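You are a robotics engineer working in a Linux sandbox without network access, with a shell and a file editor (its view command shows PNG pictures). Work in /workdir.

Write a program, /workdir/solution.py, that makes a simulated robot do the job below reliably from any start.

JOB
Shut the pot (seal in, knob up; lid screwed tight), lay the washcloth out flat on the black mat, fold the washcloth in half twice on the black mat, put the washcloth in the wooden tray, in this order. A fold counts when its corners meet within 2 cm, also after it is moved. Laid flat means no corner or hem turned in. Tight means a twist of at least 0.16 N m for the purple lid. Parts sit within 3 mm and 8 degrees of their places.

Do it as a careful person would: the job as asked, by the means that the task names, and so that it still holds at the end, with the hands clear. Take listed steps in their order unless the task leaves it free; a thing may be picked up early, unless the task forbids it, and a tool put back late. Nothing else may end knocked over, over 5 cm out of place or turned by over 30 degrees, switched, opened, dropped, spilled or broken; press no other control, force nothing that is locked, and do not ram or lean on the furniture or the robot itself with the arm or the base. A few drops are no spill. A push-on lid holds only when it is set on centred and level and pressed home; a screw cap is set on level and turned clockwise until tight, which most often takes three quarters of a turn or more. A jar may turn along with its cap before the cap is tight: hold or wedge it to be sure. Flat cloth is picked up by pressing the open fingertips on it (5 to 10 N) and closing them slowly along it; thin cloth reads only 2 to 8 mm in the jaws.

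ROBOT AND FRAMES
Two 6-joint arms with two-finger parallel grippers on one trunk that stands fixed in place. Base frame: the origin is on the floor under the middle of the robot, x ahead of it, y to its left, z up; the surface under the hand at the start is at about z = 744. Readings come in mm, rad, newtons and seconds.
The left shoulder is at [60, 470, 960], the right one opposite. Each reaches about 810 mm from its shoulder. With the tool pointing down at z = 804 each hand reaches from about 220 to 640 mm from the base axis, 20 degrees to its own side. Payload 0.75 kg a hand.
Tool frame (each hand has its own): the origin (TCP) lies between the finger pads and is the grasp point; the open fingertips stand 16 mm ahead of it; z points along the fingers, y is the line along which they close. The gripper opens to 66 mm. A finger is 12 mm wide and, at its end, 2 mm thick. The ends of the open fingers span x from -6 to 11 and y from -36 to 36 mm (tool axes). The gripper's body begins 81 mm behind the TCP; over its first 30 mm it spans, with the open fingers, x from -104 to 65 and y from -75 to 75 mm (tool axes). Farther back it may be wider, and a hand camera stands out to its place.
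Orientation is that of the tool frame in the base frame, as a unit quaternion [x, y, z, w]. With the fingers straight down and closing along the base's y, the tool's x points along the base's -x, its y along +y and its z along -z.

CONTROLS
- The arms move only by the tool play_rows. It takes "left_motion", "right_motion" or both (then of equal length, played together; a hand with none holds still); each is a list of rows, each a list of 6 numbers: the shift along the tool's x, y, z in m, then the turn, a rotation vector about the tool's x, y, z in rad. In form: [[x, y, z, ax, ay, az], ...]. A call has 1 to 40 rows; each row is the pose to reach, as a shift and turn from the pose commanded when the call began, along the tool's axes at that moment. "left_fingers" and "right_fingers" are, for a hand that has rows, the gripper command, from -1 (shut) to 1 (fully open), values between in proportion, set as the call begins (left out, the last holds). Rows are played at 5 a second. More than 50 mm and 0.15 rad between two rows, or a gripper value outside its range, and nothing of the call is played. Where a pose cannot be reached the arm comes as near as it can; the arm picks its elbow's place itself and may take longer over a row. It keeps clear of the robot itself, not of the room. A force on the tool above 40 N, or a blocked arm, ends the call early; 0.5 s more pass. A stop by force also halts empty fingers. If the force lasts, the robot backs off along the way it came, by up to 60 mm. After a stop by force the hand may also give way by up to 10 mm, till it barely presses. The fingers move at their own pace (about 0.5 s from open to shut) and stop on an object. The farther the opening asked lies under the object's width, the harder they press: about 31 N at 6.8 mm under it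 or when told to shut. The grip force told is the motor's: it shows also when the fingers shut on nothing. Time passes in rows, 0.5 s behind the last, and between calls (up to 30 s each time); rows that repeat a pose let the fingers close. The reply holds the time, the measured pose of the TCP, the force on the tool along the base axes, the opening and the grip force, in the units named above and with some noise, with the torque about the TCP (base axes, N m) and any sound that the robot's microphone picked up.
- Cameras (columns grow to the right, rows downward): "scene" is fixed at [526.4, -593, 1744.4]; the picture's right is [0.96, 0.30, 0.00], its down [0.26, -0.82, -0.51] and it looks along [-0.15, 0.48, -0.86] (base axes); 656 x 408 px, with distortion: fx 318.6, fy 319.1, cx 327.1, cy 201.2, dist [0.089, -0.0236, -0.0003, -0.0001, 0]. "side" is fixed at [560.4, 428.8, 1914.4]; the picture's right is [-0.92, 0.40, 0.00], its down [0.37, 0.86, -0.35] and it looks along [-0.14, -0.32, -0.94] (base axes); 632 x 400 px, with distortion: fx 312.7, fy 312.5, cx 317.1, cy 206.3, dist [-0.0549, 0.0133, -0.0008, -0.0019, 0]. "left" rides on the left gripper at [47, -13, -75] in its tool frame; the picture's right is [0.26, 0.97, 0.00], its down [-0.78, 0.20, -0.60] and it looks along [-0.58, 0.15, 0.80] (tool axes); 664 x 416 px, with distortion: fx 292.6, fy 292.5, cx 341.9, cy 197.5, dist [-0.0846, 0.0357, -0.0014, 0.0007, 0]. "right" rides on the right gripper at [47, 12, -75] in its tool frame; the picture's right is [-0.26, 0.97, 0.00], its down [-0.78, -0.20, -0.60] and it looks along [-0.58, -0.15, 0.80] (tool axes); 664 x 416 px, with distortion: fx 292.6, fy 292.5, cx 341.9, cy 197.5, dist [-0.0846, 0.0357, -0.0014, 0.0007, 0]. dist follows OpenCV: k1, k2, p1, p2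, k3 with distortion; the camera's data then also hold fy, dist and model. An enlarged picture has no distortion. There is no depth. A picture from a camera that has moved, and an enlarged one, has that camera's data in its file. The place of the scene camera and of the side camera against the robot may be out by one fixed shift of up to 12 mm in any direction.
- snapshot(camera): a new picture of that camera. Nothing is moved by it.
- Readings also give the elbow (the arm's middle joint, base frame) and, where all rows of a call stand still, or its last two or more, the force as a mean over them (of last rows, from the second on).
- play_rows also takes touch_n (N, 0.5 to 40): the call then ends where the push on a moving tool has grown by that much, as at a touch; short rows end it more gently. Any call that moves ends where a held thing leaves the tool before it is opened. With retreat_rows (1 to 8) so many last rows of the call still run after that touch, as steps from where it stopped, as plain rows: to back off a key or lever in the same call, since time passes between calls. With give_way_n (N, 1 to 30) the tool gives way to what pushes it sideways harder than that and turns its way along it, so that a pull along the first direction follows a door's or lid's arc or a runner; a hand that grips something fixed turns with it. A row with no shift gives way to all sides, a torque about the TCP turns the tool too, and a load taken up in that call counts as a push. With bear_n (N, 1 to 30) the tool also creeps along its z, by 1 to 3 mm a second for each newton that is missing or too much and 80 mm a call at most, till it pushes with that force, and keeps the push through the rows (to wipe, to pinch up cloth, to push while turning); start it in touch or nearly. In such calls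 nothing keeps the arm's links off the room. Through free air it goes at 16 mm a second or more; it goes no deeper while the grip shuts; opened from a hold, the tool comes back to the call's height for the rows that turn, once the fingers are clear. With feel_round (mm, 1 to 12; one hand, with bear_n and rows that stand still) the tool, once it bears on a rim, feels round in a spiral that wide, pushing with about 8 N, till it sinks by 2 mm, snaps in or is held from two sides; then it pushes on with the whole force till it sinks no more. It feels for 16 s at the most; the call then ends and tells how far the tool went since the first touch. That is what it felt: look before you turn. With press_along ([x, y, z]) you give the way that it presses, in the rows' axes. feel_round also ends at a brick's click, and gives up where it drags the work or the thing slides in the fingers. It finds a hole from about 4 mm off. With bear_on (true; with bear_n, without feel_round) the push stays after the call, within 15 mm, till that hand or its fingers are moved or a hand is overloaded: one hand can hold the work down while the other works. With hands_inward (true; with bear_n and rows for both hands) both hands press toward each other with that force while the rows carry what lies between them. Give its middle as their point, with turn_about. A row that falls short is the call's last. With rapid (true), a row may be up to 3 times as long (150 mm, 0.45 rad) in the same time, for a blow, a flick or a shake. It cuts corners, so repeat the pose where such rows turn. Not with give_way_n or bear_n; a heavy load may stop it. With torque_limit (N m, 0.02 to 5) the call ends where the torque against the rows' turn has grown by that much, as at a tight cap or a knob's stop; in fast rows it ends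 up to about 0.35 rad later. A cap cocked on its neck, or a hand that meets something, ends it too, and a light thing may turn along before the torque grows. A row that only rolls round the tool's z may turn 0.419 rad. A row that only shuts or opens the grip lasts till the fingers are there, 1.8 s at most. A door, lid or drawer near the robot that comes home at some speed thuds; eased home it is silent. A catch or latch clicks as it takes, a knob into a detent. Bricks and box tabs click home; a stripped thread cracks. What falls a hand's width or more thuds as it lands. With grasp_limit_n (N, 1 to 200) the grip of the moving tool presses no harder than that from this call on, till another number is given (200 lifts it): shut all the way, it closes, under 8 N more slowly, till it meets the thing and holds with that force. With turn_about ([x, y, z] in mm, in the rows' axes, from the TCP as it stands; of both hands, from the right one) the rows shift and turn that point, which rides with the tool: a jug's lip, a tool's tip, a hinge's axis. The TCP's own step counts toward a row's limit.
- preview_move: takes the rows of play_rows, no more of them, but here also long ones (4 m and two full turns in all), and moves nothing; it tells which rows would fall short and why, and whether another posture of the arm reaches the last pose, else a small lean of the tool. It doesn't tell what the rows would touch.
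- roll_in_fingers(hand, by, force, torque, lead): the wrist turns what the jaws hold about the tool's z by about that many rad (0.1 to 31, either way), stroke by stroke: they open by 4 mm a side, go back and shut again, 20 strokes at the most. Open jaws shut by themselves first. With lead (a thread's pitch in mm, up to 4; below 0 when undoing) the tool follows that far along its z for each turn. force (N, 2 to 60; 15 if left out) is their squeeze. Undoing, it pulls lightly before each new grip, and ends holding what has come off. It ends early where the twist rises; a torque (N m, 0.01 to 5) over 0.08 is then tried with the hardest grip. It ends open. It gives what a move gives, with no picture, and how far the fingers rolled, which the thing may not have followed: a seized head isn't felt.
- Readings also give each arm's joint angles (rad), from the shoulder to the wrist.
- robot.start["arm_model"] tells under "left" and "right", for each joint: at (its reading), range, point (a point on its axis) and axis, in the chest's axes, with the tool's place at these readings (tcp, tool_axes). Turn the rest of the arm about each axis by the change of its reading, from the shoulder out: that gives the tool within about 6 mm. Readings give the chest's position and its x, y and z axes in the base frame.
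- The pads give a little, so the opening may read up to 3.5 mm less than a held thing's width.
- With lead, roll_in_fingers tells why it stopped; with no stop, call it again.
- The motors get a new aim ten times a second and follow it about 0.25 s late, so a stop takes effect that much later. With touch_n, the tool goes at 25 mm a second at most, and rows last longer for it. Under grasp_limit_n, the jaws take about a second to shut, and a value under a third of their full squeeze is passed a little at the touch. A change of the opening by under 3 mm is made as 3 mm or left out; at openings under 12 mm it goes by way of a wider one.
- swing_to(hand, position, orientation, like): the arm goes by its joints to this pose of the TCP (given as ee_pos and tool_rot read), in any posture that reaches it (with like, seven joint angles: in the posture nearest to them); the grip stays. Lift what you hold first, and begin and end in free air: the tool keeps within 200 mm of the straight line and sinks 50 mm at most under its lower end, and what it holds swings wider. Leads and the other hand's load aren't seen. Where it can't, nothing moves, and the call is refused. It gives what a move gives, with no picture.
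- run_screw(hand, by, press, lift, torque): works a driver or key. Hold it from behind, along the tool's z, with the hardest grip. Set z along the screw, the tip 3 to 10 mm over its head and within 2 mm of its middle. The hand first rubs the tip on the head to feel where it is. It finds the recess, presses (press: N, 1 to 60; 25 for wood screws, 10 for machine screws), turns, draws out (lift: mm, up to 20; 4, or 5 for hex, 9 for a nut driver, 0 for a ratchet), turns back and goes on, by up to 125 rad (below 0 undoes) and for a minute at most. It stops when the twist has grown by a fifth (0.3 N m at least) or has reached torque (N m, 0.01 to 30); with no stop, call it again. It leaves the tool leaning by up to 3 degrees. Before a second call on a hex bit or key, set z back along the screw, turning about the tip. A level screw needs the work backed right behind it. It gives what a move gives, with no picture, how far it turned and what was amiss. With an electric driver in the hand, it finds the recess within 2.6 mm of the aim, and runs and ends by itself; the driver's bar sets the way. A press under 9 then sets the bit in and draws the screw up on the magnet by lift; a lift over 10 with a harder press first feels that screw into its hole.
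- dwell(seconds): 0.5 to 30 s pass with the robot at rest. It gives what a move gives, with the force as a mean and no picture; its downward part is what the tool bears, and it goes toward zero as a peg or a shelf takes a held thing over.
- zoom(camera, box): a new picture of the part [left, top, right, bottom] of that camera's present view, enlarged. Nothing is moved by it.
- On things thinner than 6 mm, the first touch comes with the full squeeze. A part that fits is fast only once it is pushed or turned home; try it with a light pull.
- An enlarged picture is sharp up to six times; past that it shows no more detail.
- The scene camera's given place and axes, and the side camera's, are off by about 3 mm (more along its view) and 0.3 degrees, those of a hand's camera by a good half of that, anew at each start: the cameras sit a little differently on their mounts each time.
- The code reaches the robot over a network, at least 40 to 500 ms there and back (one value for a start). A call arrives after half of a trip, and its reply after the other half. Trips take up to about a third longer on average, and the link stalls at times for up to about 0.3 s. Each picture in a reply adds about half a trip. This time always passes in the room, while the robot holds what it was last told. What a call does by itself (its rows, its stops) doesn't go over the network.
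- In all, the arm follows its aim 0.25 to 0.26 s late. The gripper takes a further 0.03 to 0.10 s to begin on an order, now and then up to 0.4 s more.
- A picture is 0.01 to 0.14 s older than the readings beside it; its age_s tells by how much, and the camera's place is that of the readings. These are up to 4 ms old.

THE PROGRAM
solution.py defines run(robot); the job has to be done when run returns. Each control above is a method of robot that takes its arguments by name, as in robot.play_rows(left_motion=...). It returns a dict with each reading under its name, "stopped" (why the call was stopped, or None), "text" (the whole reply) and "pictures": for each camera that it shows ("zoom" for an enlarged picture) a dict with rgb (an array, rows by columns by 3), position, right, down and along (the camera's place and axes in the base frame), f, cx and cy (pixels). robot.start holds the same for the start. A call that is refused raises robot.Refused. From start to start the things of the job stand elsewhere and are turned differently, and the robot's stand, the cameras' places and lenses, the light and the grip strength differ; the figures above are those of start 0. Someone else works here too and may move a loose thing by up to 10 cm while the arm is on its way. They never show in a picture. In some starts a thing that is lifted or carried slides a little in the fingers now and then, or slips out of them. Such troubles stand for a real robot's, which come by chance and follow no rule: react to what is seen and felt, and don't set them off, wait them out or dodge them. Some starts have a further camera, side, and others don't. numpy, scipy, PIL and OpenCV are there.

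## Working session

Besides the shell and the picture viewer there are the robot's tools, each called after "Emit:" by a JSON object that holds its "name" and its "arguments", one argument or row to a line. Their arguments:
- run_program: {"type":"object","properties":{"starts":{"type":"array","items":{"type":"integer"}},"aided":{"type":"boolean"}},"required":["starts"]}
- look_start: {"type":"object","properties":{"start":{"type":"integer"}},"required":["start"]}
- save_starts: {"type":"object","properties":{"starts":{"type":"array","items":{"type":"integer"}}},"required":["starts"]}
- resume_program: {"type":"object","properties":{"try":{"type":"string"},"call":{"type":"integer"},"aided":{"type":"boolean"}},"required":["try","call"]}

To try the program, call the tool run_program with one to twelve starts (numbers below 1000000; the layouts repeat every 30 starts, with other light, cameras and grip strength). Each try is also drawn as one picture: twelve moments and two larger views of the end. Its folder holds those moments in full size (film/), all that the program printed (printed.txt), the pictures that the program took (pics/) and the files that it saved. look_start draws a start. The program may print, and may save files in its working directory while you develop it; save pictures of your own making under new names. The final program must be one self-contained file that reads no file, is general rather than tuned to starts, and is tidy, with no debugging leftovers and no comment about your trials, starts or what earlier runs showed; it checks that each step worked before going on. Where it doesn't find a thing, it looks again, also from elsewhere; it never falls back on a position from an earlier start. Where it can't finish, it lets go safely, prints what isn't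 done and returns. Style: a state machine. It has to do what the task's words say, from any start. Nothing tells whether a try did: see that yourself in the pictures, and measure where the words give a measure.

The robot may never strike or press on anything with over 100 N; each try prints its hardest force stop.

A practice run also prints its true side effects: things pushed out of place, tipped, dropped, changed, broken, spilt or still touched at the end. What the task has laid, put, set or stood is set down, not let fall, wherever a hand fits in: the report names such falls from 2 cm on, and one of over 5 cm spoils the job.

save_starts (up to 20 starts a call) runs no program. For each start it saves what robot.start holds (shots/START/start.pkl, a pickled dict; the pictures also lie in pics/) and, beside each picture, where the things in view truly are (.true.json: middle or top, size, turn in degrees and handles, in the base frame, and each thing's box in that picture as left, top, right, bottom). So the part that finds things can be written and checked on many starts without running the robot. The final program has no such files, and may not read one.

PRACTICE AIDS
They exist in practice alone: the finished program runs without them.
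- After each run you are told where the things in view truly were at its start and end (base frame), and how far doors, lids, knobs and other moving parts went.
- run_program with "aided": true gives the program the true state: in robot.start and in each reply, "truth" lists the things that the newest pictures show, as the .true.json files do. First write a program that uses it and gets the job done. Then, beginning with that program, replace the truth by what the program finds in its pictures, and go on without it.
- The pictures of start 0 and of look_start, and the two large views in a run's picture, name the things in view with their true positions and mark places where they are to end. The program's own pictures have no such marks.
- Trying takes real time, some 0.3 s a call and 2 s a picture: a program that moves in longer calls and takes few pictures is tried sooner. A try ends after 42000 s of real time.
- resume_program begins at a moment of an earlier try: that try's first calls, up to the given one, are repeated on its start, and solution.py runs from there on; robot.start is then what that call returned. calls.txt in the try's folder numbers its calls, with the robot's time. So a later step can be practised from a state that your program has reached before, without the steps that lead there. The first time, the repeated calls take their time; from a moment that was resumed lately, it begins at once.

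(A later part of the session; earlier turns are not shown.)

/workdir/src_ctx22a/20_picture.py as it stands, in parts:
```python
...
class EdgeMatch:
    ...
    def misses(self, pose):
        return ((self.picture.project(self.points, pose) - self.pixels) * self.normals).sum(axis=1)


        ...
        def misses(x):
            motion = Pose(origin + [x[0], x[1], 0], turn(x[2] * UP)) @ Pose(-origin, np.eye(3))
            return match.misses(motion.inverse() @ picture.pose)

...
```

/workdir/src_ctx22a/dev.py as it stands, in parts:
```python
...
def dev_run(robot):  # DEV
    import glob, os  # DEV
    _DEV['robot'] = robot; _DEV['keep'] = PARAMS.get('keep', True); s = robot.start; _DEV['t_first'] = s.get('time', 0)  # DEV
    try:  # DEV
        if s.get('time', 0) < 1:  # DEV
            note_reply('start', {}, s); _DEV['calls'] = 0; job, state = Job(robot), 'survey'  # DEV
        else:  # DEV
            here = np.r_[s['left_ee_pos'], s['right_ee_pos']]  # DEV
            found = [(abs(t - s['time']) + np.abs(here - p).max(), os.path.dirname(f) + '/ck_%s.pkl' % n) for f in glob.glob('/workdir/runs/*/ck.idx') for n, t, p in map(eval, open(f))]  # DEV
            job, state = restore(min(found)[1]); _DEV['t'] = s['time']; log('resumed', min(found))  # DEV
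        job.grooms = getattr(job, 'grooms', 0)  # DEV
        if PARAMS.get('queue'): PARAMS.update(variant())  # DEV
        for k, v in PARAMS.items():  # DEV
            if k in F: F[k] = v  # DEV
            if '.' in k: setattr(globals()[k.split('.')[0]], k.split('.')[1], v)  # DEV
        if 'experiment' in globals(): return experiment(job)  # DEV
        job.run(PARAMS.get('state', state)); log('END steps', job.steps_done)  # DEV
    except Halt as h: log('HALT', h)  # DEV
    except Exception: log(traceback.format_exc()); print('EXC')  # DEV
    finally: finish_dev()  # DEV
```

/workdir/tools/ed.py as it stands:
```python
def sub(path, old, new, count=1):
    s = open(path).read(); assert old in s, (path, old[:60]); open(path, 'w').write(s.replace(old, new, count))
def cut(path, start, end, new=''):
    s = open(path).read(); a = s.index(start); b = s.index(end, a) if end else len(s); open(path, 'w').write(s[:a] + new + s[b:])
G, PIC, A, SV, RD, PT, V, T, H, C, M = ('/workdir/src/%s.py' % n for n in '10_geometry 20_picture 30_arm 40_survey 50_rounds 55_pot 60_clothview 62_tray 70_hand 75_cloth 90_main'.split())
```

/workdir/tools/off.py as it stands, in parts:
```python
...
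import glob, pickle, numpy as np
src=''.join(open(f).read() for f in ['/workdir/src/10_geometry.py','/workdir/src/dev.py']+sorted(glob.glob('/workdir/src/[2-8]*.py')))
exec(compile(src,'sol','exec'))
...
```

```bash
cd /workdir; cut -c1-220 runs/181_start48/log.txt | grep -v "view area\|cloth \["; ls runs/181_start48/*.jpg
```

```text
[261 413s] resumed (np.float64(0.30000000000001137), '/workdir/runs/174_start48/ck_261_stow.pkl')
[261 413s] STATE stow 1
[264 415s] tray [ 474.7 -323.8] 0.0 1.38
[267 422s] REL pinned BR [451,68,1] TR-BR [-8,5,4] BL [447,70,7] TL-BL [-3,-1,-1] BL-BR [-4,2,6] ALL 10.2 xy 9.4
[267 422s]   pin [ 4.8 -0.4  2.3] [ 1.  -1.7  8.7]
[269 426s]   close look right [422.7 -86.8] [ 0.2 -0.7] err [ -20.7 -156.5]
[271 430s]   landed right [421.  -81.3   2.8] off [1.1 2.6 0.1] yaw 17.84 lean [-2.7  8.5] roll 7.8 [ -6.6 -11.   15.6]
[272 432s]   shut right 3.6 moved [-2.1 13.   1.2] roll 8.5 [-3.4 -5.2 11.2]
[274 432s] REL taken BR [451,68,1] TR-BR [-7,5,4] BL [447,70,8] TL-BL [-3,-1,-2] BL-BR [-4,2,7] ALL 9.5 xy 8.6
[278 437s] REL clamped BR [451,68,1] TR-BR [-7,5,3] BL [449,68,6] TL-BL [-4,1,0] BL-BR [-2,0,5] ALL 9.1 xy 8.6
[279 439s]   carried right 3.4 [ 429.7 -105.5   40.3] off [-1.4  1.  -5.7] yaw 17.84 tilt 8.52
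[280 439s] tray [ 478.7 -323.8] 0.0 1.35
[281 443s]   carried right 3.4 [ 428.9 -248.8   68.3] off [-0.8  2.1  2.3] yaw 0.0 tilt 0.4
[282 443s] tray [ 474.7 -323.8] 0.0 1.35
[283 447s]   carried right 3.4 [ 430.4 -377.8   13.3] off [0.7 3.  1.3] yaw 0.0 tilt 0.65
[284 447s] REL in tray BR [499,-252,3] TR-BR [-4,5,4] BL [504,-260,7] TL-BL [-9,11,1] BL-BR [5,-8,4] ALL 15.8 xy 15.8
[290 454s] sheet [ 426.3 -323.9] sides [152.4 149.9 146.  154.7] fill 0.976 gaps [10.8  3.2  3.4  6.2] share 0.253 blunt [24. 13. 11. 17.] turn -2.25
[291 454s] REL stowed BR [499,-252,3] TR-BR [-4,6,4] BL [504,-259,7] TL-BL [-9,11,1] BL-BR [5,-7,4] ALL 15.8 xy 15.8
[292 454s] CORNER [292] [ 503.8 -247.8] 752.0
[295 456s] tray [ 474.7 -323.8] 0.0 1.12
[295 456s] Traceback (most recent call last):
  File "solution.py", line 252, in dev_run
    job.run(PARAMS.get('state', state)); log('END steps', job.steps_done)  # DEV
    ~~~~~~~^^^^^^^^^^^^^^^^^^^^^^^^^^^^
  File "solution.py", line 2309, in run
    state = getattr(self, state)()
  File "solution.py", line 2442, in stow
    self.cloth.check_stowed()
    ~~~~~~~~~~~~~~~~~~~~~~~^^
  File "solution.py", line 2267, in check_stowed
    if not self.lies_quartered:
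           ^^^^^^^^^^^^^^^^^^^
  File "solution.py", line 2079, in lies_quartered
    leeway = self.leeway
             ^^^^^^^^^^^
AttributeError: 'ClothWork' object has no attribute 'leeway'

[295 456s] real seconds 826.82
runs/181_start48/d269_view.jpg
runs/181_start48/d273_peek.jpg
runs/181_start48/d275_pin.jpg
runs/181_start48/d290_view.jpg
```

```bash
cd /workdir; PYTHONPATH=tools python3 - <<'EOF'
from ed import *
sub('/workdir/src/dev.py', "        job.grooms = getattr(job, 'grooms', 0)  # DEV\n", "        if job.cloth is not None: job.cloth.leeway = getattr(job.cloth, 'leeway', 0)  # DEV\n")
EOF
./mk 'peek=1,checkpoints=1,halt_time=1100'
```

```text
(no output)
```

View /workdir/runs/181_start48/d275_pin.jpg

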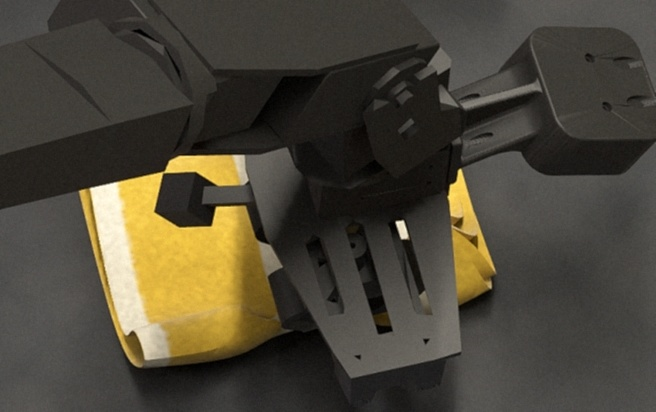

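Emit:
{"name": "run_program", "arguments": {
  "starts": [85,63,65,70,76,78,62,68,71,74,77,83],
  "aided": true
}}

```text
start 85: the program ran to its end; ended at 529 s after 310 calls; force stops 0; side effects: none; picture: runs/182_start85/film.png
truly, at the start (base frame, mm): body butter pot middle [305.0, 290.0, 766.0], turned 112.0 degrees; white seal middle [452.0, 281.0, 746.0], turned -134.0 degrees; purple lid middle [493.0, 537.0, 750.0], turned 129.0 degrees; washcloth middle [597.0, 357.0, 758.0], its own corners [[633.0, 369.0, 745.0], [647.0, 262.0, 755.0], [536.0, 333.0, 742.0], [540.0, 493.0, 742.0]], 34% lying open; black mat top [540.0, 0.0, 744.0], turned -90.0 degrees; cloth tray top [560.0, -387.0, 746.0], turned -90.0 degrees
truly, at the end (base frame, mm): body butter pot middle [357.0, 294.0, 766.0], turned -6.0 degrees; white seal middle [357.0, 294.0, 792.0], turned 112.0 degrees; purple lid middle [357.0, 294.0, 793.0], turned -126.0 degrees; washcloth middle [442.0, -6.0, 748.0], its own corners [[496.0, 76.0, 749.0], [496.0, 75.0, 745.0], [496.0, 77.0, 747.0], [492.0, 80.0, 747.0]], 26% lying open; black mat top [540.0, 0.0, 744.0], turned -90.0 degrees; cloth tray top [560.0, -387.0, 746.0], turned -90.0 degrees
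stretch: the cloth slipped or the hand was stopped
EXC

start 63: the program ran to its end; ended at 444 s after 250 calls; force stops 0; side effects: none; picture: runs/182_start63/film.png
truly, at the start (base frame, mm): body butter pot middle [446.0, 355.0, 766.0], turned 69.0 degrees; white seal middle [415.0, 537.0, 746.0], turned -52.0 degrees; purple lid middle [506.0, 480.0, 751.0], turned 1.0 degrees; washcloth middle [615.0, 383.0, 757.0], its own corners [[627.0, 353.0, 745.0], [673.0, 286.0, 741.0], [544.0, 415.0, 745.0], [616.0, 527.0, 743.0]], 33% lying open; black mat top [590.0, 0.0, 744.0], turned -90.0 degrees; cloth tray top [541.0, -382.0, 746.0], turned -90.0 degrees
truly, at the end (base frame, mm): body butter pot middle [441.0, 352.0, 766.0], turned 55.0 degrees; white seal middle [440.0, 352.0, 792.0], turned -95.0 degrees; purple lid middle [441.0, 352.0, 793.0], turned -83.0 degrees; washcloth middle [489.0, 2.0, 749.0], its own corners [[540.0, 88.0, 750.0], [547.0, 80.0, 745.0], [538.0, 85.0, 753.0], [535.0, 86.0, 751.0]], 27% lying open; black mat top [590.0, 0.0, 744.0], turned -90.0 degrees; cloth tray top [541.0, -382.0, 746.0], turned -90.0 degrees
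EXC

start 65: the program ran to its end; ended at 452 s after 277 calls; force stops 0; side effects: none; picture: runs/182_start65/film.png
truly, at the start (base frame, mm): body butter pot middle [383.0, 323.0, 766.0], turned -111.0 degrees; white seal middle [490.0, 378.0, 746.0], turned 61.0 degrees; purple lid middle [498.0, 569.0, 750.0], turned 11.0 degrees; washcloth middle [660.0, 394.0, 758.0], its own corners [[692.0, 398.0, 742.0], [716.0, 312.0, 741.0], [614.0, 452.0, 741.0], [624.0, 522.0, 741.0]], 30% lying open; black mat top [590.0, 50.0, 744.0], turned -90.0 degrees; cloth tray top [661.0, -351.0, 746.0], turned -107.0 degrees
truly, at the end (base frame, mm): body butter pot middle [424.0, 374.0, 766.0], turned -116.0 degrees; white seal middle [423.0, 374.0, 792.0], turned 49.0 degrees; purple lid middle [424.0, 374.0, 793.0], turned -103.0 degrees; washcloth middle [488.0, 5.0, 748.0], its own corners [[532.0, 93.0, 746.0], [538.0, 83.0, 745.0], [536.0, 93.0, 751.0], [533.0, 93.0, 748.0]], 26% lying open; black mat top [590.0, 50.0, 744.0], turned -90.0 degrees; cloth tray top [661.0, -351.0, 746.0], turned -107.0 degrees
EXC

start 70: the program ran to its end; ended at 376 s after 248 calls; force stops 0; side effects: none; picture: runs/182_start70/film.png
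truly, at the start (base frame, mm): body butter pot middle [437.0, 290.0, 766.0], turned 108.0 degrees; white seal middle [360.0, 431.0, 746.0], turned 111.0 degrees; purple lid middle [353.0, 353.0, 750.0], turned -166.0 degrees; washcloth middle [593.0, 368.0, 759.0], its own corners [[661.0, 384.0, 741.0], [662.0, 288.0, 741.0], [516.0, 400.0, 742.0], [549.0, 497.0, 741.0]], 30% lying open; black mat top [540.0, 0.0, 744.0], turned -90.0 degrees; cloth tray top [615.0, -400.0, 746.0], turned -83.0 degrees
truly, at the end (base frame, mm): body butter pot middle [430.0, 288.0, 766.0], turned 54.0 degrees; white seal middle [430.0, 289.0, 792.0], turned 74.0 degrees; purple lid middle [430.0, 288.0, 793.0], turned 64.0 degrees; washcloth middle [428.0, -24.0, 748.0], its own corners [[475.0, 61.0, 749.0], [477.0, 55.0, 745.0], [474.0, 63.0, 756.0], [471.0, 64.0, 750.0]], 26% lying open; black mat top [540.0, 0.0, 744.0], turned -90.0 degrees; cloth tray top [615.0, -400.0, 746.0], turned -83.0 degrees
EXC

start 76: the program ran to its end; ended at 675 s after 381 calls; force stops 0; side effects: none; picture: runs/182_start76/film.png
truly, at the start (base frame, mm): body butter pot middle [360.0, 265.0, 766.0], turned 18.0 degrees; white seal middle [435.0, 355.0, 746.0], turned 178.0 degrees; purple lid middle [430.0, 463.0, 750.0], turned 2.0 degrees; washcloth middle [623.0, 392.0, 761.0], its own corners [[649.0, 413.0, 741.0], [705.0, 321.0, 741.0], [535.0, 403.0, 742.0], [574.0, 491.0, 743.0]], 27% lying open; black mat top [540.0, 0.0, 744.0], turned -90.0 degrees; cloth tray top [538.0, -396.0, 746.0], turned -96.0 degrees
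truly, at the end (base frame, mm): body butter pot middle [350.0, 267.0, 766.0], turned 10.0 degrees; white seal middle [349.0, 267.0, 792.0], turned 152.0 degrees; purple lid middle [350.0, 267.0, 793.0], turned -143.0 degrees; washcloth middle [438.0, -6.0, 748.0], its own corners [[491.0, 78.0, 745.0], [486.0, 80.0, 746.0], [486.0, 78.0, 749.0], [493.0, 75.0, 761.0]], 27% lying open; black mat top [540.0, 0.0, 744.0], turned -90.0 degrees; cloth tray top [538.0, -396.0, 746.0], turned -96.0 degrees
stretch: the fingers got no hold of the cloth
trail: the hand did not get to the cloth
EXC

start 78: the program ran to its end; ended at 568 s after 267 calls; force stops 0; side effects: none; picture: runs/182_start78/film.png
truly, at the start (base frame, mm): body butter pot middle [393.0, 372.0, 766.0], turned 174.0 degrees; white seal middle [311.0, 407.0, 746.0], turned -19.0 degrees; purple lid middle [384.0, 592.0, 750.0], turned 67.0 degrees; washcloth middle [586.0, 395.0, 757.0], its own corners [[632.0, 392.0, 747.0], [614.0, 311.0, 741.0], [535.0, 452.0, 741.0], [576.0, 545.0, 751.0]], 28% lying open; black mat top [490.0, 50.0, 744.0], turned -90.0 degrees; cloth tray top [479.0, -324.0, 746.0], turned -91.0 degrees
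truly, at the end (base frame, mm): body butter pot middle [387.0, 372.0, 766.0], turned 168.0 degrees; white seal middle [387.0, 372.0, 792.0], turned -29.0 degrees; purple lid middle [387.0, 372.0, 793.0], turned -75.0 degrees; washcloth middle [402.0, -35.0, 749.0], its own corners [[438.0, 60.0, 746.0], [443.0, 52.0, 753.0], [443.0, 55.0, 755.0], [453.0, 46.0, 745.0]], 26% lying open; black mat top [490.0, 50.0, 744.0], turned -90.0 degrees; cloth tray top [479.0, -324.0, 746.0], turned -91.0 degrees
EXC

start 62: the program ran to its end; ended at 425 s after 284 calls; force stops 0; side effects: none; picture: runs/182_start62/film.png
truly, at the start (base frame, mm): body butter pot middle [318.0, 627.0, 766.0], turned -85.0 degrees; white seal middle [351.0, 351.0, 746.0], turned 7.0 degrees; purple lid middle [325.0, 470.0, 750.0], turned 90.0 degrees; washcloth middle [563.0, 427.0, 763.0], its own corners [[599.0, 435.0, 748.0], [598.0, 323.0, 752.0], [485.0, 410.0, 744.0], [493.0, 538.0, 746.0]], 24% lying open; black mat top [490.0, 50.0, 744.0], turned -90.0 degrees; cloth tray top [509.0, -323.0, 746.0], turned -94.0 degrees; wooden tray middle [509.0, -323.0, 754.0], turned -94.0 degrees
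truly, at the end (base frame, mm): body butter pot middle [308.0, 571.0, 766.0], turned -106.0 degrees; white seal middle [307.0, 571.0, 792.0], turned -18.0 degrees; purple lid middle [308.0, 571.0, 793.0], turned 5.0 degrees; washcloth middle [405.0, -32.0, 749.0], its own corners [[446.0, 56.0, 751.0], [443.0, 58.0, 747.0], [443.0, 61.0, 745.0], [453.0, 50.0, 746.0]], 27% lying open; black mat top [490.0, 50.0, 744.0], turned -90.0 degrees; cloth tray top [509.0, -323.0, 746.0], turned -94.0 degrees
EXC

start 68: the program ran to its end; ended at 447 s after 241 calls; force stops 0; side effects: none; picture: runs/182_start68/film.png
truly, at the start (base frame, mm): body butter pot middle [383.0, 267.0, 766.0], turned -100.0 degrees; white seal middle [280.0, 385.0, 746.0], turned -117.0 degrees; purple lid middle [347.0, 530.0, 750.0], turned -71.0 degrees; washcloth middle [474.0, 392.0, 758.0], its own corners [[512.0, 395.0, 743.0], [551.0, 297.0, 748.0], [422.0, 443.0, 741.0], [424.0, 530.0, 748.0]], 29% lying open; black mat top [440.0, 0.0, 744.0], turned -90.0 degrees; cloth tray top [482.0, -371.0, 746.0], turned -93.0 degrees
truly, at the end (base frame, mm): body butter pot middle [375.0, 273.0, 766.0], turned -138.0 degrees; white seal middle [375.0, 274.0, 792.0], turned -166.0 degrees; purple lid middle [375.0, 273.0, 793.0], turned 117.0 degrees; washcloth middle [402.0, -22.0, 749.0], its own corners [[443.0, 67.0, 747.0], [449.0, 66.0, 746.0], [448.0, 69.0, 749.0], [451.0, 60.0, 745.0]], 26% lying open; black mat top [440.0, 0.0, 744.0], turned -90.0 degrees; cloth tray top [482.0, -371.0, 746.0], turned -93.0 degrees
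EXC

start 71: the program ran to its end; ended at 1102 s after 580 calls; force stops 0; side effects: none; picture: runs/182_start71/film.png
truly, at the start (base frame, mm): body butter pot middle [298.0, 301.0, 766.0], turned -161.0 degrees; white seal middle [233.0, 428.0, 746.0], turned 97.0 degrees; purple lid middle [333.0, 467.0, 750.0], turned -138.0 degrees; washcloth middle [534.0, 377.0, 756.0], its own corners [[569.0, 379.0, 746.0], [573.0, 287.0, 741.0], [475.0, 414.0, 741.0], [500.0, 529.0, 744.0]], 29% lying open; black mat top [440.0, 0.0, 744.0], turned -90.0 degrees; cloth tray top [498.0, -369.0, 746.0], turned -84.0 degrees
truly, at the end (base frame, mm): body butter pot middle [291.0, 303.0, 766.0], turned 162.0 degrees; white seal middle [291.0, 304.0, 792.0], turned 57.0 degrees; purple lid middle [291.0, 303.0, 793.0], turned 36.0 degrees; washcloth middle [484.0, 0.0, 746.0], its own corners [[337.0, 152.0, 750.0], [630.0, 137.0, 752.0], [630.0, -150.0, 745.0], [333.0, -140.0, 753.0]], 99% lying open; black mat top [440.0, 0.0, 744.0], turned -90.0 degrees; cloth tray top [498.0, -369.0, 746.0], turned -84.0 degrees
stretch: the cloth slipped or the hand was stopped

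start 74: the program ran to its end; ended at 748 s after 420 calls; force stops 0; side effects: none; picture: runs/182_start74/film.png
truly, at the start (base frame, mm): body butter pot middle [339.0, 327.0, 766.0], turned -68.0 degrees; white seal middle [357.0, 444.0, 746.0], turned 83.0 degrees; purple lid middle [335.0, 545.0, 750.0], turned -18.0 degrees; washcloth middle [546.0, 432.0, 762.0], its own corners [[562.0, 430.0, 741.0], [601.0, 344.0, 741.0], [467.0, 466.0, 741.0], [480.0, 557.0, 742.0]], 26% lying open; black mat top [490.0, 50.0, 744.0], turned -90.0 degrees; cloth tray top [463.0, -355.0, 746.0], turned -90.0 degrees
truly, at the end (base frame, mm): body butter pot middle [332.0, 330.0, 766.0], turned -77.0 degrees; white seal middle [332.0, 331.0, 792.0], turned 51.0 degrees; purple lid middle [332.0, 330.0, 793.0], turned -45.0 degrees; washcloth middle [411.0, -13.0, 749.0], its own corners [[454.0, 75.0, 745.0], [461.0, 72.0, 747.0], [462.0, 72.0, 753.0], [457.0, 68.0, 745.0]], 26% lying open; black mat top [490.0, 50.0, 744.0], turned -90.0 degrees; cloth tray top [463.0, -355.0, 746.0], turned -90.0 degrees
fold_twice: the corners of the strip's tail do not meet
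EXC

start 77: the program ran to its end; ended at 523 s after 314 calls; force stops 0; side effects: none; picture: runs/182_start77/film.png
truly, at the start (base frame, mm): body butter pot middle [381.0, 340.0, 766.0], turned 1.0 degrees; white seal middle [367.0, 270.0, 746.0], turned -107.0 degrees; purple lid middle [412.0, 439.0, 750.0], turned 103.0 degrees; washcloth middle [634.0, 390.0, 760.0], its own corners [[635.0, 375.0, 741.0], [657.0, 295.0, 741.0], [556.0, 441.0, 741.0], [628.0, 523.0, 742.0]], 27% lying open; black mat top [540.0, 0.0, 744.0], turned -90.0 degrees; cloth tray top [494.0, -378.0, 746.0], turned -89.0 degrees
truly, at the end (base frame, mm): body butter pot middle [369.0, 339.0, 766.0], turned -14.0 degrees; white seal middle [369.0, 340.0, 792.0], turned -88.0 degrees; purple lid middle [369.0, 339.0, 793.0], turned -10.0 degrees; washcloth middle [454.0, -24.0, 750.0], its own corners [[492.0, 70.0, 745.0], [490.0, 69.0, 747.0], [492.0, 68.0, 749.0], [505.0, 56.0, 745.0]], 26% lying open; black mat top [540.0, 0.0, 744.0], turned -90.0 degrees; cloth tray top [494.0, -378.0, 746.0], turned -89.0 degrees
lay: the cloth slipped or the hand was stopped
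EXC

start 83: the program ran to its end; ended at 1128 s after 667 calls; force stops 0; side effects: none; picture: runs/182_start83/film.png
truly, at the start (base frame, mm): body butter pot middle [316.0, 413.0, 766.0], turned -118.0 degrees; white seal middle [238.0, 442.0, 746.0], turned -86.0 degrees; purple lid middle [277.0, 526.0, 750.0], turned -117.0 degrees; washcloth middle [508.0, 464.0, 760.0], its own corners [[530.0, 458.0, 741.0], [565.0, 387.0, 741.0], [420.0, 462.0, 742.0], [456.0, 606.0, 743.0]], 32% lying open; black mat top [440.0, 100.0, 744.0], turned -90.0 degrees; cloth tray top [457.0, -309.0, 746.0], turned -98.0 degrees; wooden tray middle [457.0, -309.0, 754.0], turned -98.0 degrees
truly, at the end (base frame, mm): body butter pot middle [308.0, 414.0, 766.0], turned -132.0 degrees; purple lid middle [308.0, 414.0, 793.0], turned 123.0 degrees; washcloth middle [576.0, 91.0, 757.0], its own corners [[519.0, -42.0, 750.0], [593.0, -50.0, 766.0], [608.0, 129.0, 745.0], [603.0, 112.0, 745.0]], 31% lying open; black mat top [440.0, 100.0, 744.0], turned -90.0 degrees; cloth tray top [457.0, -309.0, 746.0], turned -98.0 degrees; wooden tray middle [457.0, -309.0, 754.0], turned -98.0 degrees
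press_seal: the seal is not home
stretch: the fingers got no hold of the cloth
stretch: the fingers got no hold of the cloth
trail: the cloth is out of reach
judge_cloth: the hand did not get to the cloth
lay: the cloth slipped or the hand was stopped
fold_twice: the corners of the strip's tail do not meet
stretch: from close by the cloth does not look as it did
```

```bash
cd /workdir; tail -12 runs/182_start63/log.txt | cut -c1-200; python3 tools/br.py 182 | cut -c1-420
```

```text
    return self.sheet.measures(CLOTH_SIDE / 2, CLOTH_SIDE / 2, np.array([15, 24, 15, 15]) + 3 * leeway,
           ~~~~~~~~~~~~~~~~~~~^^^^^^^^^^^^^^^^^^^^^^^^^^^^^^^^^^^^^^^^^^^^^^^^^^^^^^^^^^^^^^^^^^^^^^^^^
                               np.array([14, 12, 13, 7]) + leeway, 14 + leeway)
                               ^^^^^^^^^^^^^^^^^^^^^^^^^^^^^^^^^^^^^^^^^^^^^^^^
  File "solution.py", line 1431, in measures
    return bool(misses.min() > -under and misses.max() < over and abs(self.fill - 1) < 0.05
                ^^^^^^^^^^^^^^^^^^^^^^^^^^^^^^^^^^^^^^^^^^^^^^^^^^^^^^^^^^^^^^^^^^^^^^^^^^^
                and self.gaps.max() < gap and self.shown > 0.85)
                ^^^^^^^^^^^^^^^^^^^^^^^^^^^^^^^^^^^^^^^^^^^^^^^
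ValueError: The truth value of an array with more than one element is ambiguous. Use a.any() or a.all()

[250 441s] real seconds 866.56
182_start62 seal p lid t t t T S L.99 
   F1@211 T[-5,-6,0]t[-4,-5,-3] F2@233 T[-6,7,-1] n11 n13 T[-10,11,-1]t[-3,2,-4]B[-7,6,5] =14.9 [147 145 152 143] ValueError: The truth value of an array with more than one element is ambiguous. Use a.any() or a.all()
182_start63 seal p lid t t T S L.98 
   F1@168 T[1,1,-10]t[-3,3,-3] F2@190 T[-7,8,8] n2 n2 T[-7,8,5]t[-3,1,-2]B[-9,5,8] =14.7 [144 143 153 154] ValueError: The truth value of an array with more than one element is ambiguous. Use a.any() or a.all()
182_start65 seal p CENTRE p lid t t T S L.00 
   F1@204 T[1,0,-5]t[-4,0,-3] F2@226 T[-3,9,4] n6 n4 T[-6,10,1]t[-3,0,-3]B[-2,10,6] =11.8 [141 142 150 145] ValueError: The truth value of an array with more than one element is ambiguous. Use a.any() or a.all()
182_start68 seal p lid t t T S L.97 
   F1@168 T[-2,0,-2]t[-3,-1,-2] F2@190 T[-8,6,5] n13 n13 T[-8,7,2]t[1,-3,-3]B[-3,9,4] =10.8 [150 142 149 147] ValueError: The truth value of an array with more than one element is ambiguous. Use a.any() or a.all()
182_start70 seal p lid t t T S L.96 g.96 
   F1@175 T[1,-2,-10]t[-4,-1,-7] F2@197 T[-2,6,6] n2 n4 T[-2,6,4]t[-3,1,-6]B[-3,8,11] =13.9 [140 147 152 145] ValueError: The truth value of an array with more than one element is ambiguous. Use a.any() or a.all()
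182_start71 seal p lid t t T S L.87 L.86 T S !226(r the hand was stopped) T T S L.98 g.99 g.99 L.00 g.99 g.99 L.95 g.94 g.94 T S L.96 g.95 g.94 L.98 HALT judge_cloth 1101s
182_start74 seal p lid t t T T S L.98 
   F1@205 T[-5,-2,0]t[-3,1,-1] F2@227 T[-13,14,2] n22 n22 !264(rip's tail do not meet) T S L.97 g.97 
   F1@347 T[6,-7,-15]t[-2,-3,-3] F2@369 T[-3,7,0] n6 n4 T[-3,7,0]t[-1,0,-6]B[5,4,8] =11.7 [156 136 150 147] ValueError: The truth value of an array with more than one element is ambiguous. Use a.any() or a.all()
182_start76 seal p lid t t T T S !184(t no hold of the cloth) T !202(d not get to the cloth) T S L.93 g.94 L.99 
   F1@308 T[-5,0,-1]t[-1,-1,-12] F2@330 T[-6,2,1] n8 n8 T[-5,2,1]t[-7,3,-12]B[2,-3,16] =17.3 [150 144 152 147] ValueError: The truth value of an array with more than one element is ambiguous. Use a.any() or a.all()
182_start77 seal p lid t t T S L !164(r the hand was stopped) T S L.99 
   F1@241 T[-5,1,-4]t[-3,2,0] F2@263 T[-6,4,4] n2 n8 T[-13,14,0]t[-2,1,-2]B[-13,12,4] =19.9 [144 133 151 154] ValueError: The truth value of an array with more than one element is ambiguous. Use a.any() or a.all()
182_start78 seal p lid t t T S L.97 g.97 g.97 
   F1@194 T[-3,-3,-3]t[-3,-4,-2] F2@216 T[-11,8,0] n17 n15 T[-15,14,1]t[0,-3,-2]B[-10,9,10] =20.5 [142 138 150 154] ValueError: The truth value of an array with more than one element is ambiguous. Use a.any() or a.all()
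182_start83 seal p !56(the seal is not home) p lid t t T S L.35 T S !222(t no hold of the cloth) T S !280(t no hold of the cloth) T !296( cloth is out of reach) T S L.46 T S L.81 !428(d not get to the cloth) L !447(r the hand was stopped) T S L.97 g.96 
   F1@537 T[-9,11,-12]t[-7,0,1] F2@559 T[-22,-3,1] n37 n40 !596(rip's tail do not meet) T S !663(oes not look as it did) HALT find_cloth 1128s
182_start85 seal p lid t t t T S !165(r the hand was stopped) T S L.99 
   F1@237 T[3,-7,-2]t[-2,2,-1] F2@259 T[0,1,1] n4 n2 T[0,2,2]t[-4,4,-2]B[0,1,4] =6.7 [142 144 148 145] ValueError: The truth value of an array with more than one element is ambiguous. Use a.any() or a.all()
```

```bash
cd /workdir; PYTHONPATH=tools python3 - <<'EOF'
from ed import *
sub(V, "return bool(misses.min() > -under and misses.max() < over and abs(self.fill - 1) < 0.05", "return bool(((-under < misses) & (misses < over)).all() and abs(self.fill - 1) < 0.05")
EOF
for s in 62 77 78 74 68; do echo $s; grep REL runs/182_start$s/log.txt | head -9 | cut -d' ' -f4- | tail -8; done; grep "sheet\|STATE\|  stroked" runs/182_start71/log.txt | sed -n 22,60p | cut -c1-200
```

```text
62
hang BR [512,-136,38] TR-BR [-3,-5,-4] BL [533,153,32] TL-BL [-22,-2,1]
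fold1 BR [462,-137,1] TR-BR [-5,-6,0] BL [469,158,4] TL-BL [-4,-5,-3]
start BR [462,-137,1] TR-BR [-5,-6,0] BL [469,158,4] TL-BL [-4,-5,-3]
staggered BR [461,-136,2] TR-BR [-4,-7,-1] BL [472,143,9] TL-BL [-7,10,-8]
pinched BR [460,-129,1] TR-BR [-2,-6,0] BL [462,149,28] TL-BL [-2,-1,-4]
hang BR [432,158,37] TR-BR [-2,10,-8] BL [417,160,324] TL-BL [-2,-1,-5]
tail BR [446,63,4] TR-BR [-6,7,-1] BL [476,-23,125] TL-BL [-2,-1,-5]
placed BR [446,63,2] TR-BR [-6,7,1] BL [443,61,26] TL-BL [-3,-2,-3] BL-BR [-3,-2,24] ALL 24.9 xy 11.0
77
hang BR [548,-191,36] TR-BR [-7,3,-2] BL [570,101,44] TL-BL [-39,0,-1]
fold1 BR [489,-196,5] TR-BR [-5,1,-4] BL [491,100,1] TL-BL [-3,2,0]
start BR [489,-196,5] TR-BR [-5,1,-4] BL [491,100,1] TL-BL [-3,2,0]
staggered BR [488,-195,5] TR-BR [-4,0,-4] BL [497,87,1] TL-BL [-9,14,0]
pinched BR [486,-186,6] TR-BR [-4,0,-5] BL [478,97,32] TL-BL [2,-1,-4]
hang BR [487,175,39] TR-BR [-11,17,-4] BL [452,164,327] TL-BL [3,0,-4]
tail BR [505,64,1] TR-BR [-6,4,4] BL [505,-13,129] TL-BL [3,-1,-4]
placed BR [505,64,1] TR-BR [-7,6,4] BL [490,67,28] TL-BL [2,-1,-4] BL-BR [-15,3,27] ALL 31.0 xy 15.3
78
hang BR [535,-135,40] TR-BR [-21,-1,0] BL [527,158,44] TL-BL [-6,-6,-2]
fold1 BR [461,-136,4] TR-BR [-3,-3,-3] BL [466,160,7] TL-BL [-3,-4,-2]
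start BR [461,-136,4] TR-BR [-3,-3,-3] BL [466,160,7] TL-BL [-3,-4,-2]
staggered BR [460,-136,4] TR-BR [-2,-3,-3] BL [470,148,4] TL-BL [-8,8,3]
pinched BR [459,-127,4] TR-BR [-3,-4,-3] BL [452,149,36] TL-BL [4,-2,-6]
hang BR [447,140,40] TR-BR [-6,11,-9] BL [413,163,330] TL-BL [4,-1,-6]
tail BR [450,62,1] TR-BR [-11,8,0] BL [469,-19,134] TL-BL [4,-2,-6]
placed BR [450,62,1] TR-BR [-11,8,2] BL [438,60,34] TL-BL [4,-4,-5] BL-BR [-12,-2,33] ALL 35.2 xy 14.3
74
hang BR [523,-145,42] TR-BR [-5,-2,-7] BL [530,143,37] TL-BL [-21,-5,-1]
fold1 BR [465,-147,1] TR-BR [-5,-2,0] BL [466,147,2] TL-BL [-3,1,-1]
start BR [465,-147,1] TR-BR [-5,-2,0] BL [466,147,2] TL-BL [-3,1,-1]
staggered BR [465,-145,1] TR-BR [-5,-4,0] BL [471,134,1] TL-BL [-8,14,0]
pinched BR [464,-138,1] TR-BR [-4,-5,0] BL [454,141,31] TL-BL [2,0,-6]
hang BR [431,135,36] TR-BR [1,5,-9] BL [415,160,325] TL-BL [3,0,-6]
tail BR [456,65,6] TR-BR [-13,14,2] BL [470,-23,132] TL-BL [4,1,-6]
flat 3 0 1 2 BR [596,-153,17] TR-BR [-281,11,-16] BL [632,132,2] TL-BL [-292,17,2]
68
hang BR [540,-192,37] TR-BR [-17,-3,-1] BL [529,101,41] TL-BL [-9,-6,-1]
fold1 BR [461,-199,4] TR-BR [-2,0,-2] BL [466,98,3] TL-BL [-3,-1,-2]
start BR [461,-199,4] TR-BR [-2,0,-2] BL [466,98,3] TL-BL [-3,-1,-2]
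staggered BR [461,-198,5] TR-BR [-2,-1,-3] BL [470,87,4] TL-BL [-8,10,-3]
pinched BR [460,-190,5] TR-BR [-2,-1,-3] BL [453,93,32] TL-BL [3,-1,-7]
hang BR [458,121,42] TR-BR [-16,37,-9] BL [419,163,331] TL-BL [4,1,-8]
tail BR [444,66,1] TR-BR [-8,6,5] BL [473,-20,135] TL-BL [3,0,-8]
placed BR [444,66,1] TR-BR [-8,6,5] BL [438,64,42] TL-BL [3,-1,-8] BL-BR [-6,-2,41] ALL 41.5 xy 10.3
[235 421s] STATE find_cloth 2
[242 428s] sheet [345.  115.1] sides [135.6  65.8 100.1  77.5] fill 1.330 gaps [8.9 1.2 1.5 5.3] share 0.123 blunt [24. 17. 14.  5.] turn 24.9
[242 428s] STATE judge_cloth 4
[243 431s] STATE trail 3
[261 472s] STATE find_cloth 3
[268 480s] sheet [465.8  31.1] sides [ 17.3 240.  125.4 302.9] fill 1.495 gaps [25.  11.6  0.4 14.6] share 0.269 blunt [20. 20. 37. 13.] turn -36.31
[268 480s] STATE judge_cloth 5
[269 482s] STATE trail 4
[284 518s] STATE stretch 3
[317 572s] STATE lay 3
[328 602s] sheet [458.9  -2.5] sides [287.  293.3 289.7 296.5] fill 1.017 gaps [2.8 8.1 1.6 1.6] share 0.987 blunt [12. 30. 13. 13.] turn -4.12
[328 602s] STATE judge_cloth 6
[329 604s] STATE groom 1
[333 613s]   stroked left [338.7 141.2   3. ] by [  6.9 -16.1  -0.2] [-7.9 10.4 12.2]
[337 624s]   stroked left [330.2  88.9   1.5] by [-0.3 71.1  1.3] [ 4.2 -6.2  0.5]
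[337 624s]   stroked right [331.3 -95.2   1.5] by [ 0.4  0.5 -0.1] [ 1.3  2.4 12. ]
[342 629s] sheet [457.3  -1.8] sides [293.3 294.3 290.  296.4] fill 1.008 gaps [ 3.1 10.1  2.8  2.3] share 0.990 blunt [12. 29. 12. 13.] turn -4.11
[342 629s] STATE judge_cloth 7
[343 631s] STATE groom 2
[347 640s]   stroked left [332.9 143.4   3. ] by [ 15.3 -10.8  -0.2] [-6.5  7.6  9.2]
[351 653s]   stroked left [325.4  90.9   1.5] by [-3.6 68.8  1.1] [ 2.2 -6.3  2.3]
[351 653s]   stroked right [330.  -94.1   1.5] by [ 1.3  1.  -0.2] [ 2.8  5.6 11.7]
[356 658s] sheet [456.9  -1.9] sides [293.8 292.2 290.5 296.1] fill 1.012 gaps [2.9 9.7 2.3 1.8] share 0.992 blunt [13. 29. 13. 13.] turn -4.17
[356 658s] STATE judge_cloth 8
[365 669s] STATE lay 4
[375 692s] sheet [485.9  -3.8] sides [295.8 297.1 297.8 294.9] fill 0.998 gaps [ 2.5 11.7  1.7  3.7] share 1.001 blunt [14. 30. 11. 15.] turn 0.0
[375 692s] STATE judge_cloth 9
[376 694s] STATE groom 3
[380 703s]   stroked left [349.8 133.3   3. ] by [ 11.9 -13.5  -0.5] [-9.2  8.6 10.9]
[384 716s]   stroked left [345.8  80.5   1.5] by [-3.8 75.1 -0.4] [ 3.3 -6.5 -1.2]
[384 716s]   stroked right [ 362.1 -106.6    1.5] by [0.4 0.3 0. ] [ 0.  -1.1  9.6]
[389 721s] sheet [486.5  -4.1] sides [292.  294.7 298.5 294.9] fill 1.005 gaps [ 2.4 10.7  1.8  3.4] share 0.998 blunt [13. 31. 14. 13.] turn 0.0
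[389 721s] STATE judge_cloth 10
[390 723s] STATE groom 4
[394 732s]   stroked left [353.7 131.1   3. ] by [ 10.7 -12.8  -0.6] [-9.2  9.5 12.8]
[398 744s]   stroked left [348.4  78.    1.5] by [-1.9 70.6  1. ] [ 3.3 -5.6  1.2]
[398 744s]   stroked right [ 361.9 -107.     1.5] by [ 0.3 -0.2 -0.2] [ 1.8  0.5 12.5]
[403 749s] sheet [486.   -3.5] sides [292.8 297.2 298.4 295. ] fill 1.000 gaps [ 2.4 10.8  2.5  3.2] share 0.999 blunt [13. 31. 11. 13.] turn 0.0
[403 749s] STATE judge_cloth 11
--
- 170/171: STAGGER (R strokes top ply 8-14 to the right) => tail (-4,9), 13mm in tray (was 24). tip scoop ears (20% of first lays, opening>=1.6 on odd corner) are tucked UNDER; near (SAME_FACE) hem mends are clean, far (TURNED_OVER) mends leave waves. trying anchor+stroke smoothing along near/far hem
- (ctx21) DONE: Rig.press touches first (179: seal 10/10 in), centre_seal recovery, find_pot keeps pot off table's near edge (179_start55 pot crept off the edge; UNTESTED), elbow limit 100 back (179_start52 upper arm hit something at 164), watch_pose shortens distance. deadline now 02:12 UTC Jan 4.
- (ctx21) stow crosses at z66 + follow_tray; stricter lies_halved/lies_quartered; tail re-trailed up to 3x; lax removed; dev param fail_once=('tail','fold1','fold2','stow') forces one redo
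```

```bash
cd /workdir
cat tools/at.py; cat tools/off.py; grep "sheet\|cloth \[" runs/182_start71/log.txt | tail -22 | cut -c1-170
```

```text
# at.py RUN:call[:kind[:count]] ... : last dumps before that call -> viz/a.png
import cv2,glob,numpy as np,re,sys,os
H=int(os.environ.get('H',230)); W=int(os.environ.get('WW',1300)); tiles=[]
for a in sys.argv[1:]:
    r,n,*k=a.split(':'); r=r.replace('_','_start') if 'start' not in r else r
    fs=[f for f in sorted(glob.glob(f'/workdir/runs/{r}/d*{k[0] if k else ""}*.jpg')) if int(re.search(r'/d(\d+)',f)[1])<=int(n)][-int(k[1] if len(k)>1 else 1):]
    for f in fs:
        i=cv2.imread(f); i=cv2.resize(i,(int(i.shape[1]*H/i.shape[0]),H))[:,:W]; cv2.putText(i,r.replace('start','')+' '+f.split('/')[-1][:-4],(2,12),0,.42,(0,0,255)); tiles.append(i)
rows=[[]]
for t in tiles:
    if sum(x.shape[1] for x in rows[-1])+t.shape[1]>W: rows.append([])
    rows[-1].append(t)
rows=[np.hstack(r) for r in rows if r]; w=max(r.shape[1] for r in rows)
cv2.imwrite('/workdir/viz/a.png',np.vstack([np.pad(r,((0,0),(0,w-r.shape[1]),(0,0))) for r in rows]))
# offline access to the solution's code
import glob, pickle, numpy as np
src=''.join(open(f).read() for f in ['/workdir/src/10_geometry.py','/workdir/src/dev.py']+sorted(glob.glob('/workdir/src/[2-8]*.py')))
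exec(compile(src,'sol','exec'))
_DEV['quiet']=True
def start(s): return pickle.load(open(f'/workdir/shots/{s}/start.pkl','rb'))
def runpics(d):
    out={}
    for n,r in pickle.load(open(d+'/pics.pkl','rb')).items():
        if r['rgb'] is None: continue
        p=Picture(dict(rgb=cv2.imdecode(r['rgb'],1),position=r['pose'][0],right=r['pose'][1][:,0],down=r['pose'][1][:,1],along=r['pose'][1][:,2],f=r['focal'][0],fy=r['focal'][1],cx=r['centre'][0],cy=r['centre'][1],dist=r['distortion']),r['table_colour'])
        p.camera=r['camera']; p.truth=r['truth']; p.number=n
        if r.get('tool'): p.tool=Pose(*r['tool'])
        if r.get('hidden') is not None: p.hidden=cv2.imdecode(r['hidden'],0).astype(np.float32)
        out[n]=p
    return out
[431 796s] cloth [[323, 138, 13], [604, 135, 11], [612, -152, 1], [326, -133, 14]] open 0.97 top 18.0 pairs 287 all 410
[431 796s] sheet [472.5  -4. ] sides [274.  283.  294.  297.4] fill 1.022 gaps [9.7 0.3 9.2 2.4] share 0.959 blunt [25.  4. 28. 11.] turn -0.11
[461 867s] cloth [[306, 151, 12], [591, 144, 11], [605, -144, 1], [316, -139, 8]] open 0.95 top 12.0 pairs 289 all 420
[461 867s] sheet [457.8   0.9] sides [289.1 285.6 292.  294.2] fill 0.980 gaps [4.3 1.3 3.5 3.2] share 0.942 blunt [13.  8. 17. 11.] turn 0.0
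[475 894s] cloth [[307, 152, 10], [591, 144, 11], [605, -144, 1], [315, -142, 8]] open 0.97 top 11.0 pairs 290 all 420
[475 894s] sheet [458.   0.] sides [287.  285.2 292.3 294.4] fill 0.991 gaps [4.9 1.8 2.6 3.2] share 0.949 blunt [13.  7. 16. 12.] turn 0.0
[484 910s] cloth [[309, 152, 10], [592, 141, 10], [609, -125, 1], [315, -142, 8]] open 0.95 top 12.0 pairs 294 all 408
[495 937s] cloth [[300, 18, 14], [482, -3, 3], [575, -163, 1], [366, 21, 1]] open 0.42 top 23.0 pairs 185 all 329
[497 941s] cloth [[300, 18, 14], [482, -3, 3], [575, -163, 1], [366, 20, 1]] open 0.43 top 23.0 pairs 185 all 329
[501 947s] cloth [[310, 6, 15], [482, -3, 3], [575, -163, 1], [366, 21, 1]] open 0.42 top 23.0 pairs 185 all 315
[509 964s] cloth [[603, 164, 28], [480, -51, 8], [572, -192, 1], [401, 5, 9]] open 0.59 top 28.0 pairs 258 all 358
[511 968s] cloth [[604, 164, 28], [480, -51, 8], [572, -192, 1], [402, 6, 9]] open 0.59 top 28.0 pairs 257 all 358
[515 974s] cloth [[604, 164, 28], [478, -51, 9], [572, -192, 1], [410, 3, 10]] open 0.59 top 28.0 pairs 253 all 358
[525 996s] cloth [[338, 155, 10], [623, 147, 9], [636, -142, 1], [339, -137, 7]] open 0.96 top 10.0 pairs 292 all 421
[525 996s] sheet [487.9   4.2] sides [285.7 283.3 296.6 295.6] fill 1.001 gaps [6.3 2.1 1.5 1.6] share 0.963 blunt [13.  8. 13. 13.] turn 0.1
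[543 1033s] cloth [[332, 156, 10], [616, 150, 9], [633, -137, 1], [338, -136, 6]] open 0.98 top 10.0 pairs 292 all 420
[543 1033s] sheet [483.2   7. ] sides [285.  282.9 295.1 293.3] fill 1.002 gaps [5.9 1.7 1.1 1.4] share 0.955 blunt [13.  6. 11. 13.] turn 1.51
[561 1068s] cloth [[324, 159, 11], [608, 154, 9], [629, -130, 1], [336, -133, 6]] open 0.95 top 11.0 pairs 292 all 420
[561 1068s] sheet [477.7  10.9] sides [285.5 283.1 292.6 293.4] fill 0.996 gaps [6.5 0.5 1.6 2. ] share 0.947 blunt [12.  5. 13. 13.] turn 2.4
[570 1080s] cloth [[331, 157, 12], [608, 154, 9], [629, -130, 1], [349, -122, 19]] open 0.93 top 19.0 pairs 281 all 414
[580 1101s] cloth [[332, 153, 6], [625, 138, 8], [625, -149, 1], [328, -139, 9]] open 0.99 top 9.0 pairs 292 all 421
[580 1101s] sheet [480.1   0.4] sides [296.5 293.5 297.6 292.4] fill 0.992 gaps [4.8 2.  3.  2.2] share 0.986 blunt [12. 11. 18. 13.] turn -0.93
```

```bash
cd /workdir; H=250 python3 tools/at.py 182_71:328:view 182_71:403:view 182_71:561:view 182_71:317:peek:2
```

```text
(no output)
```

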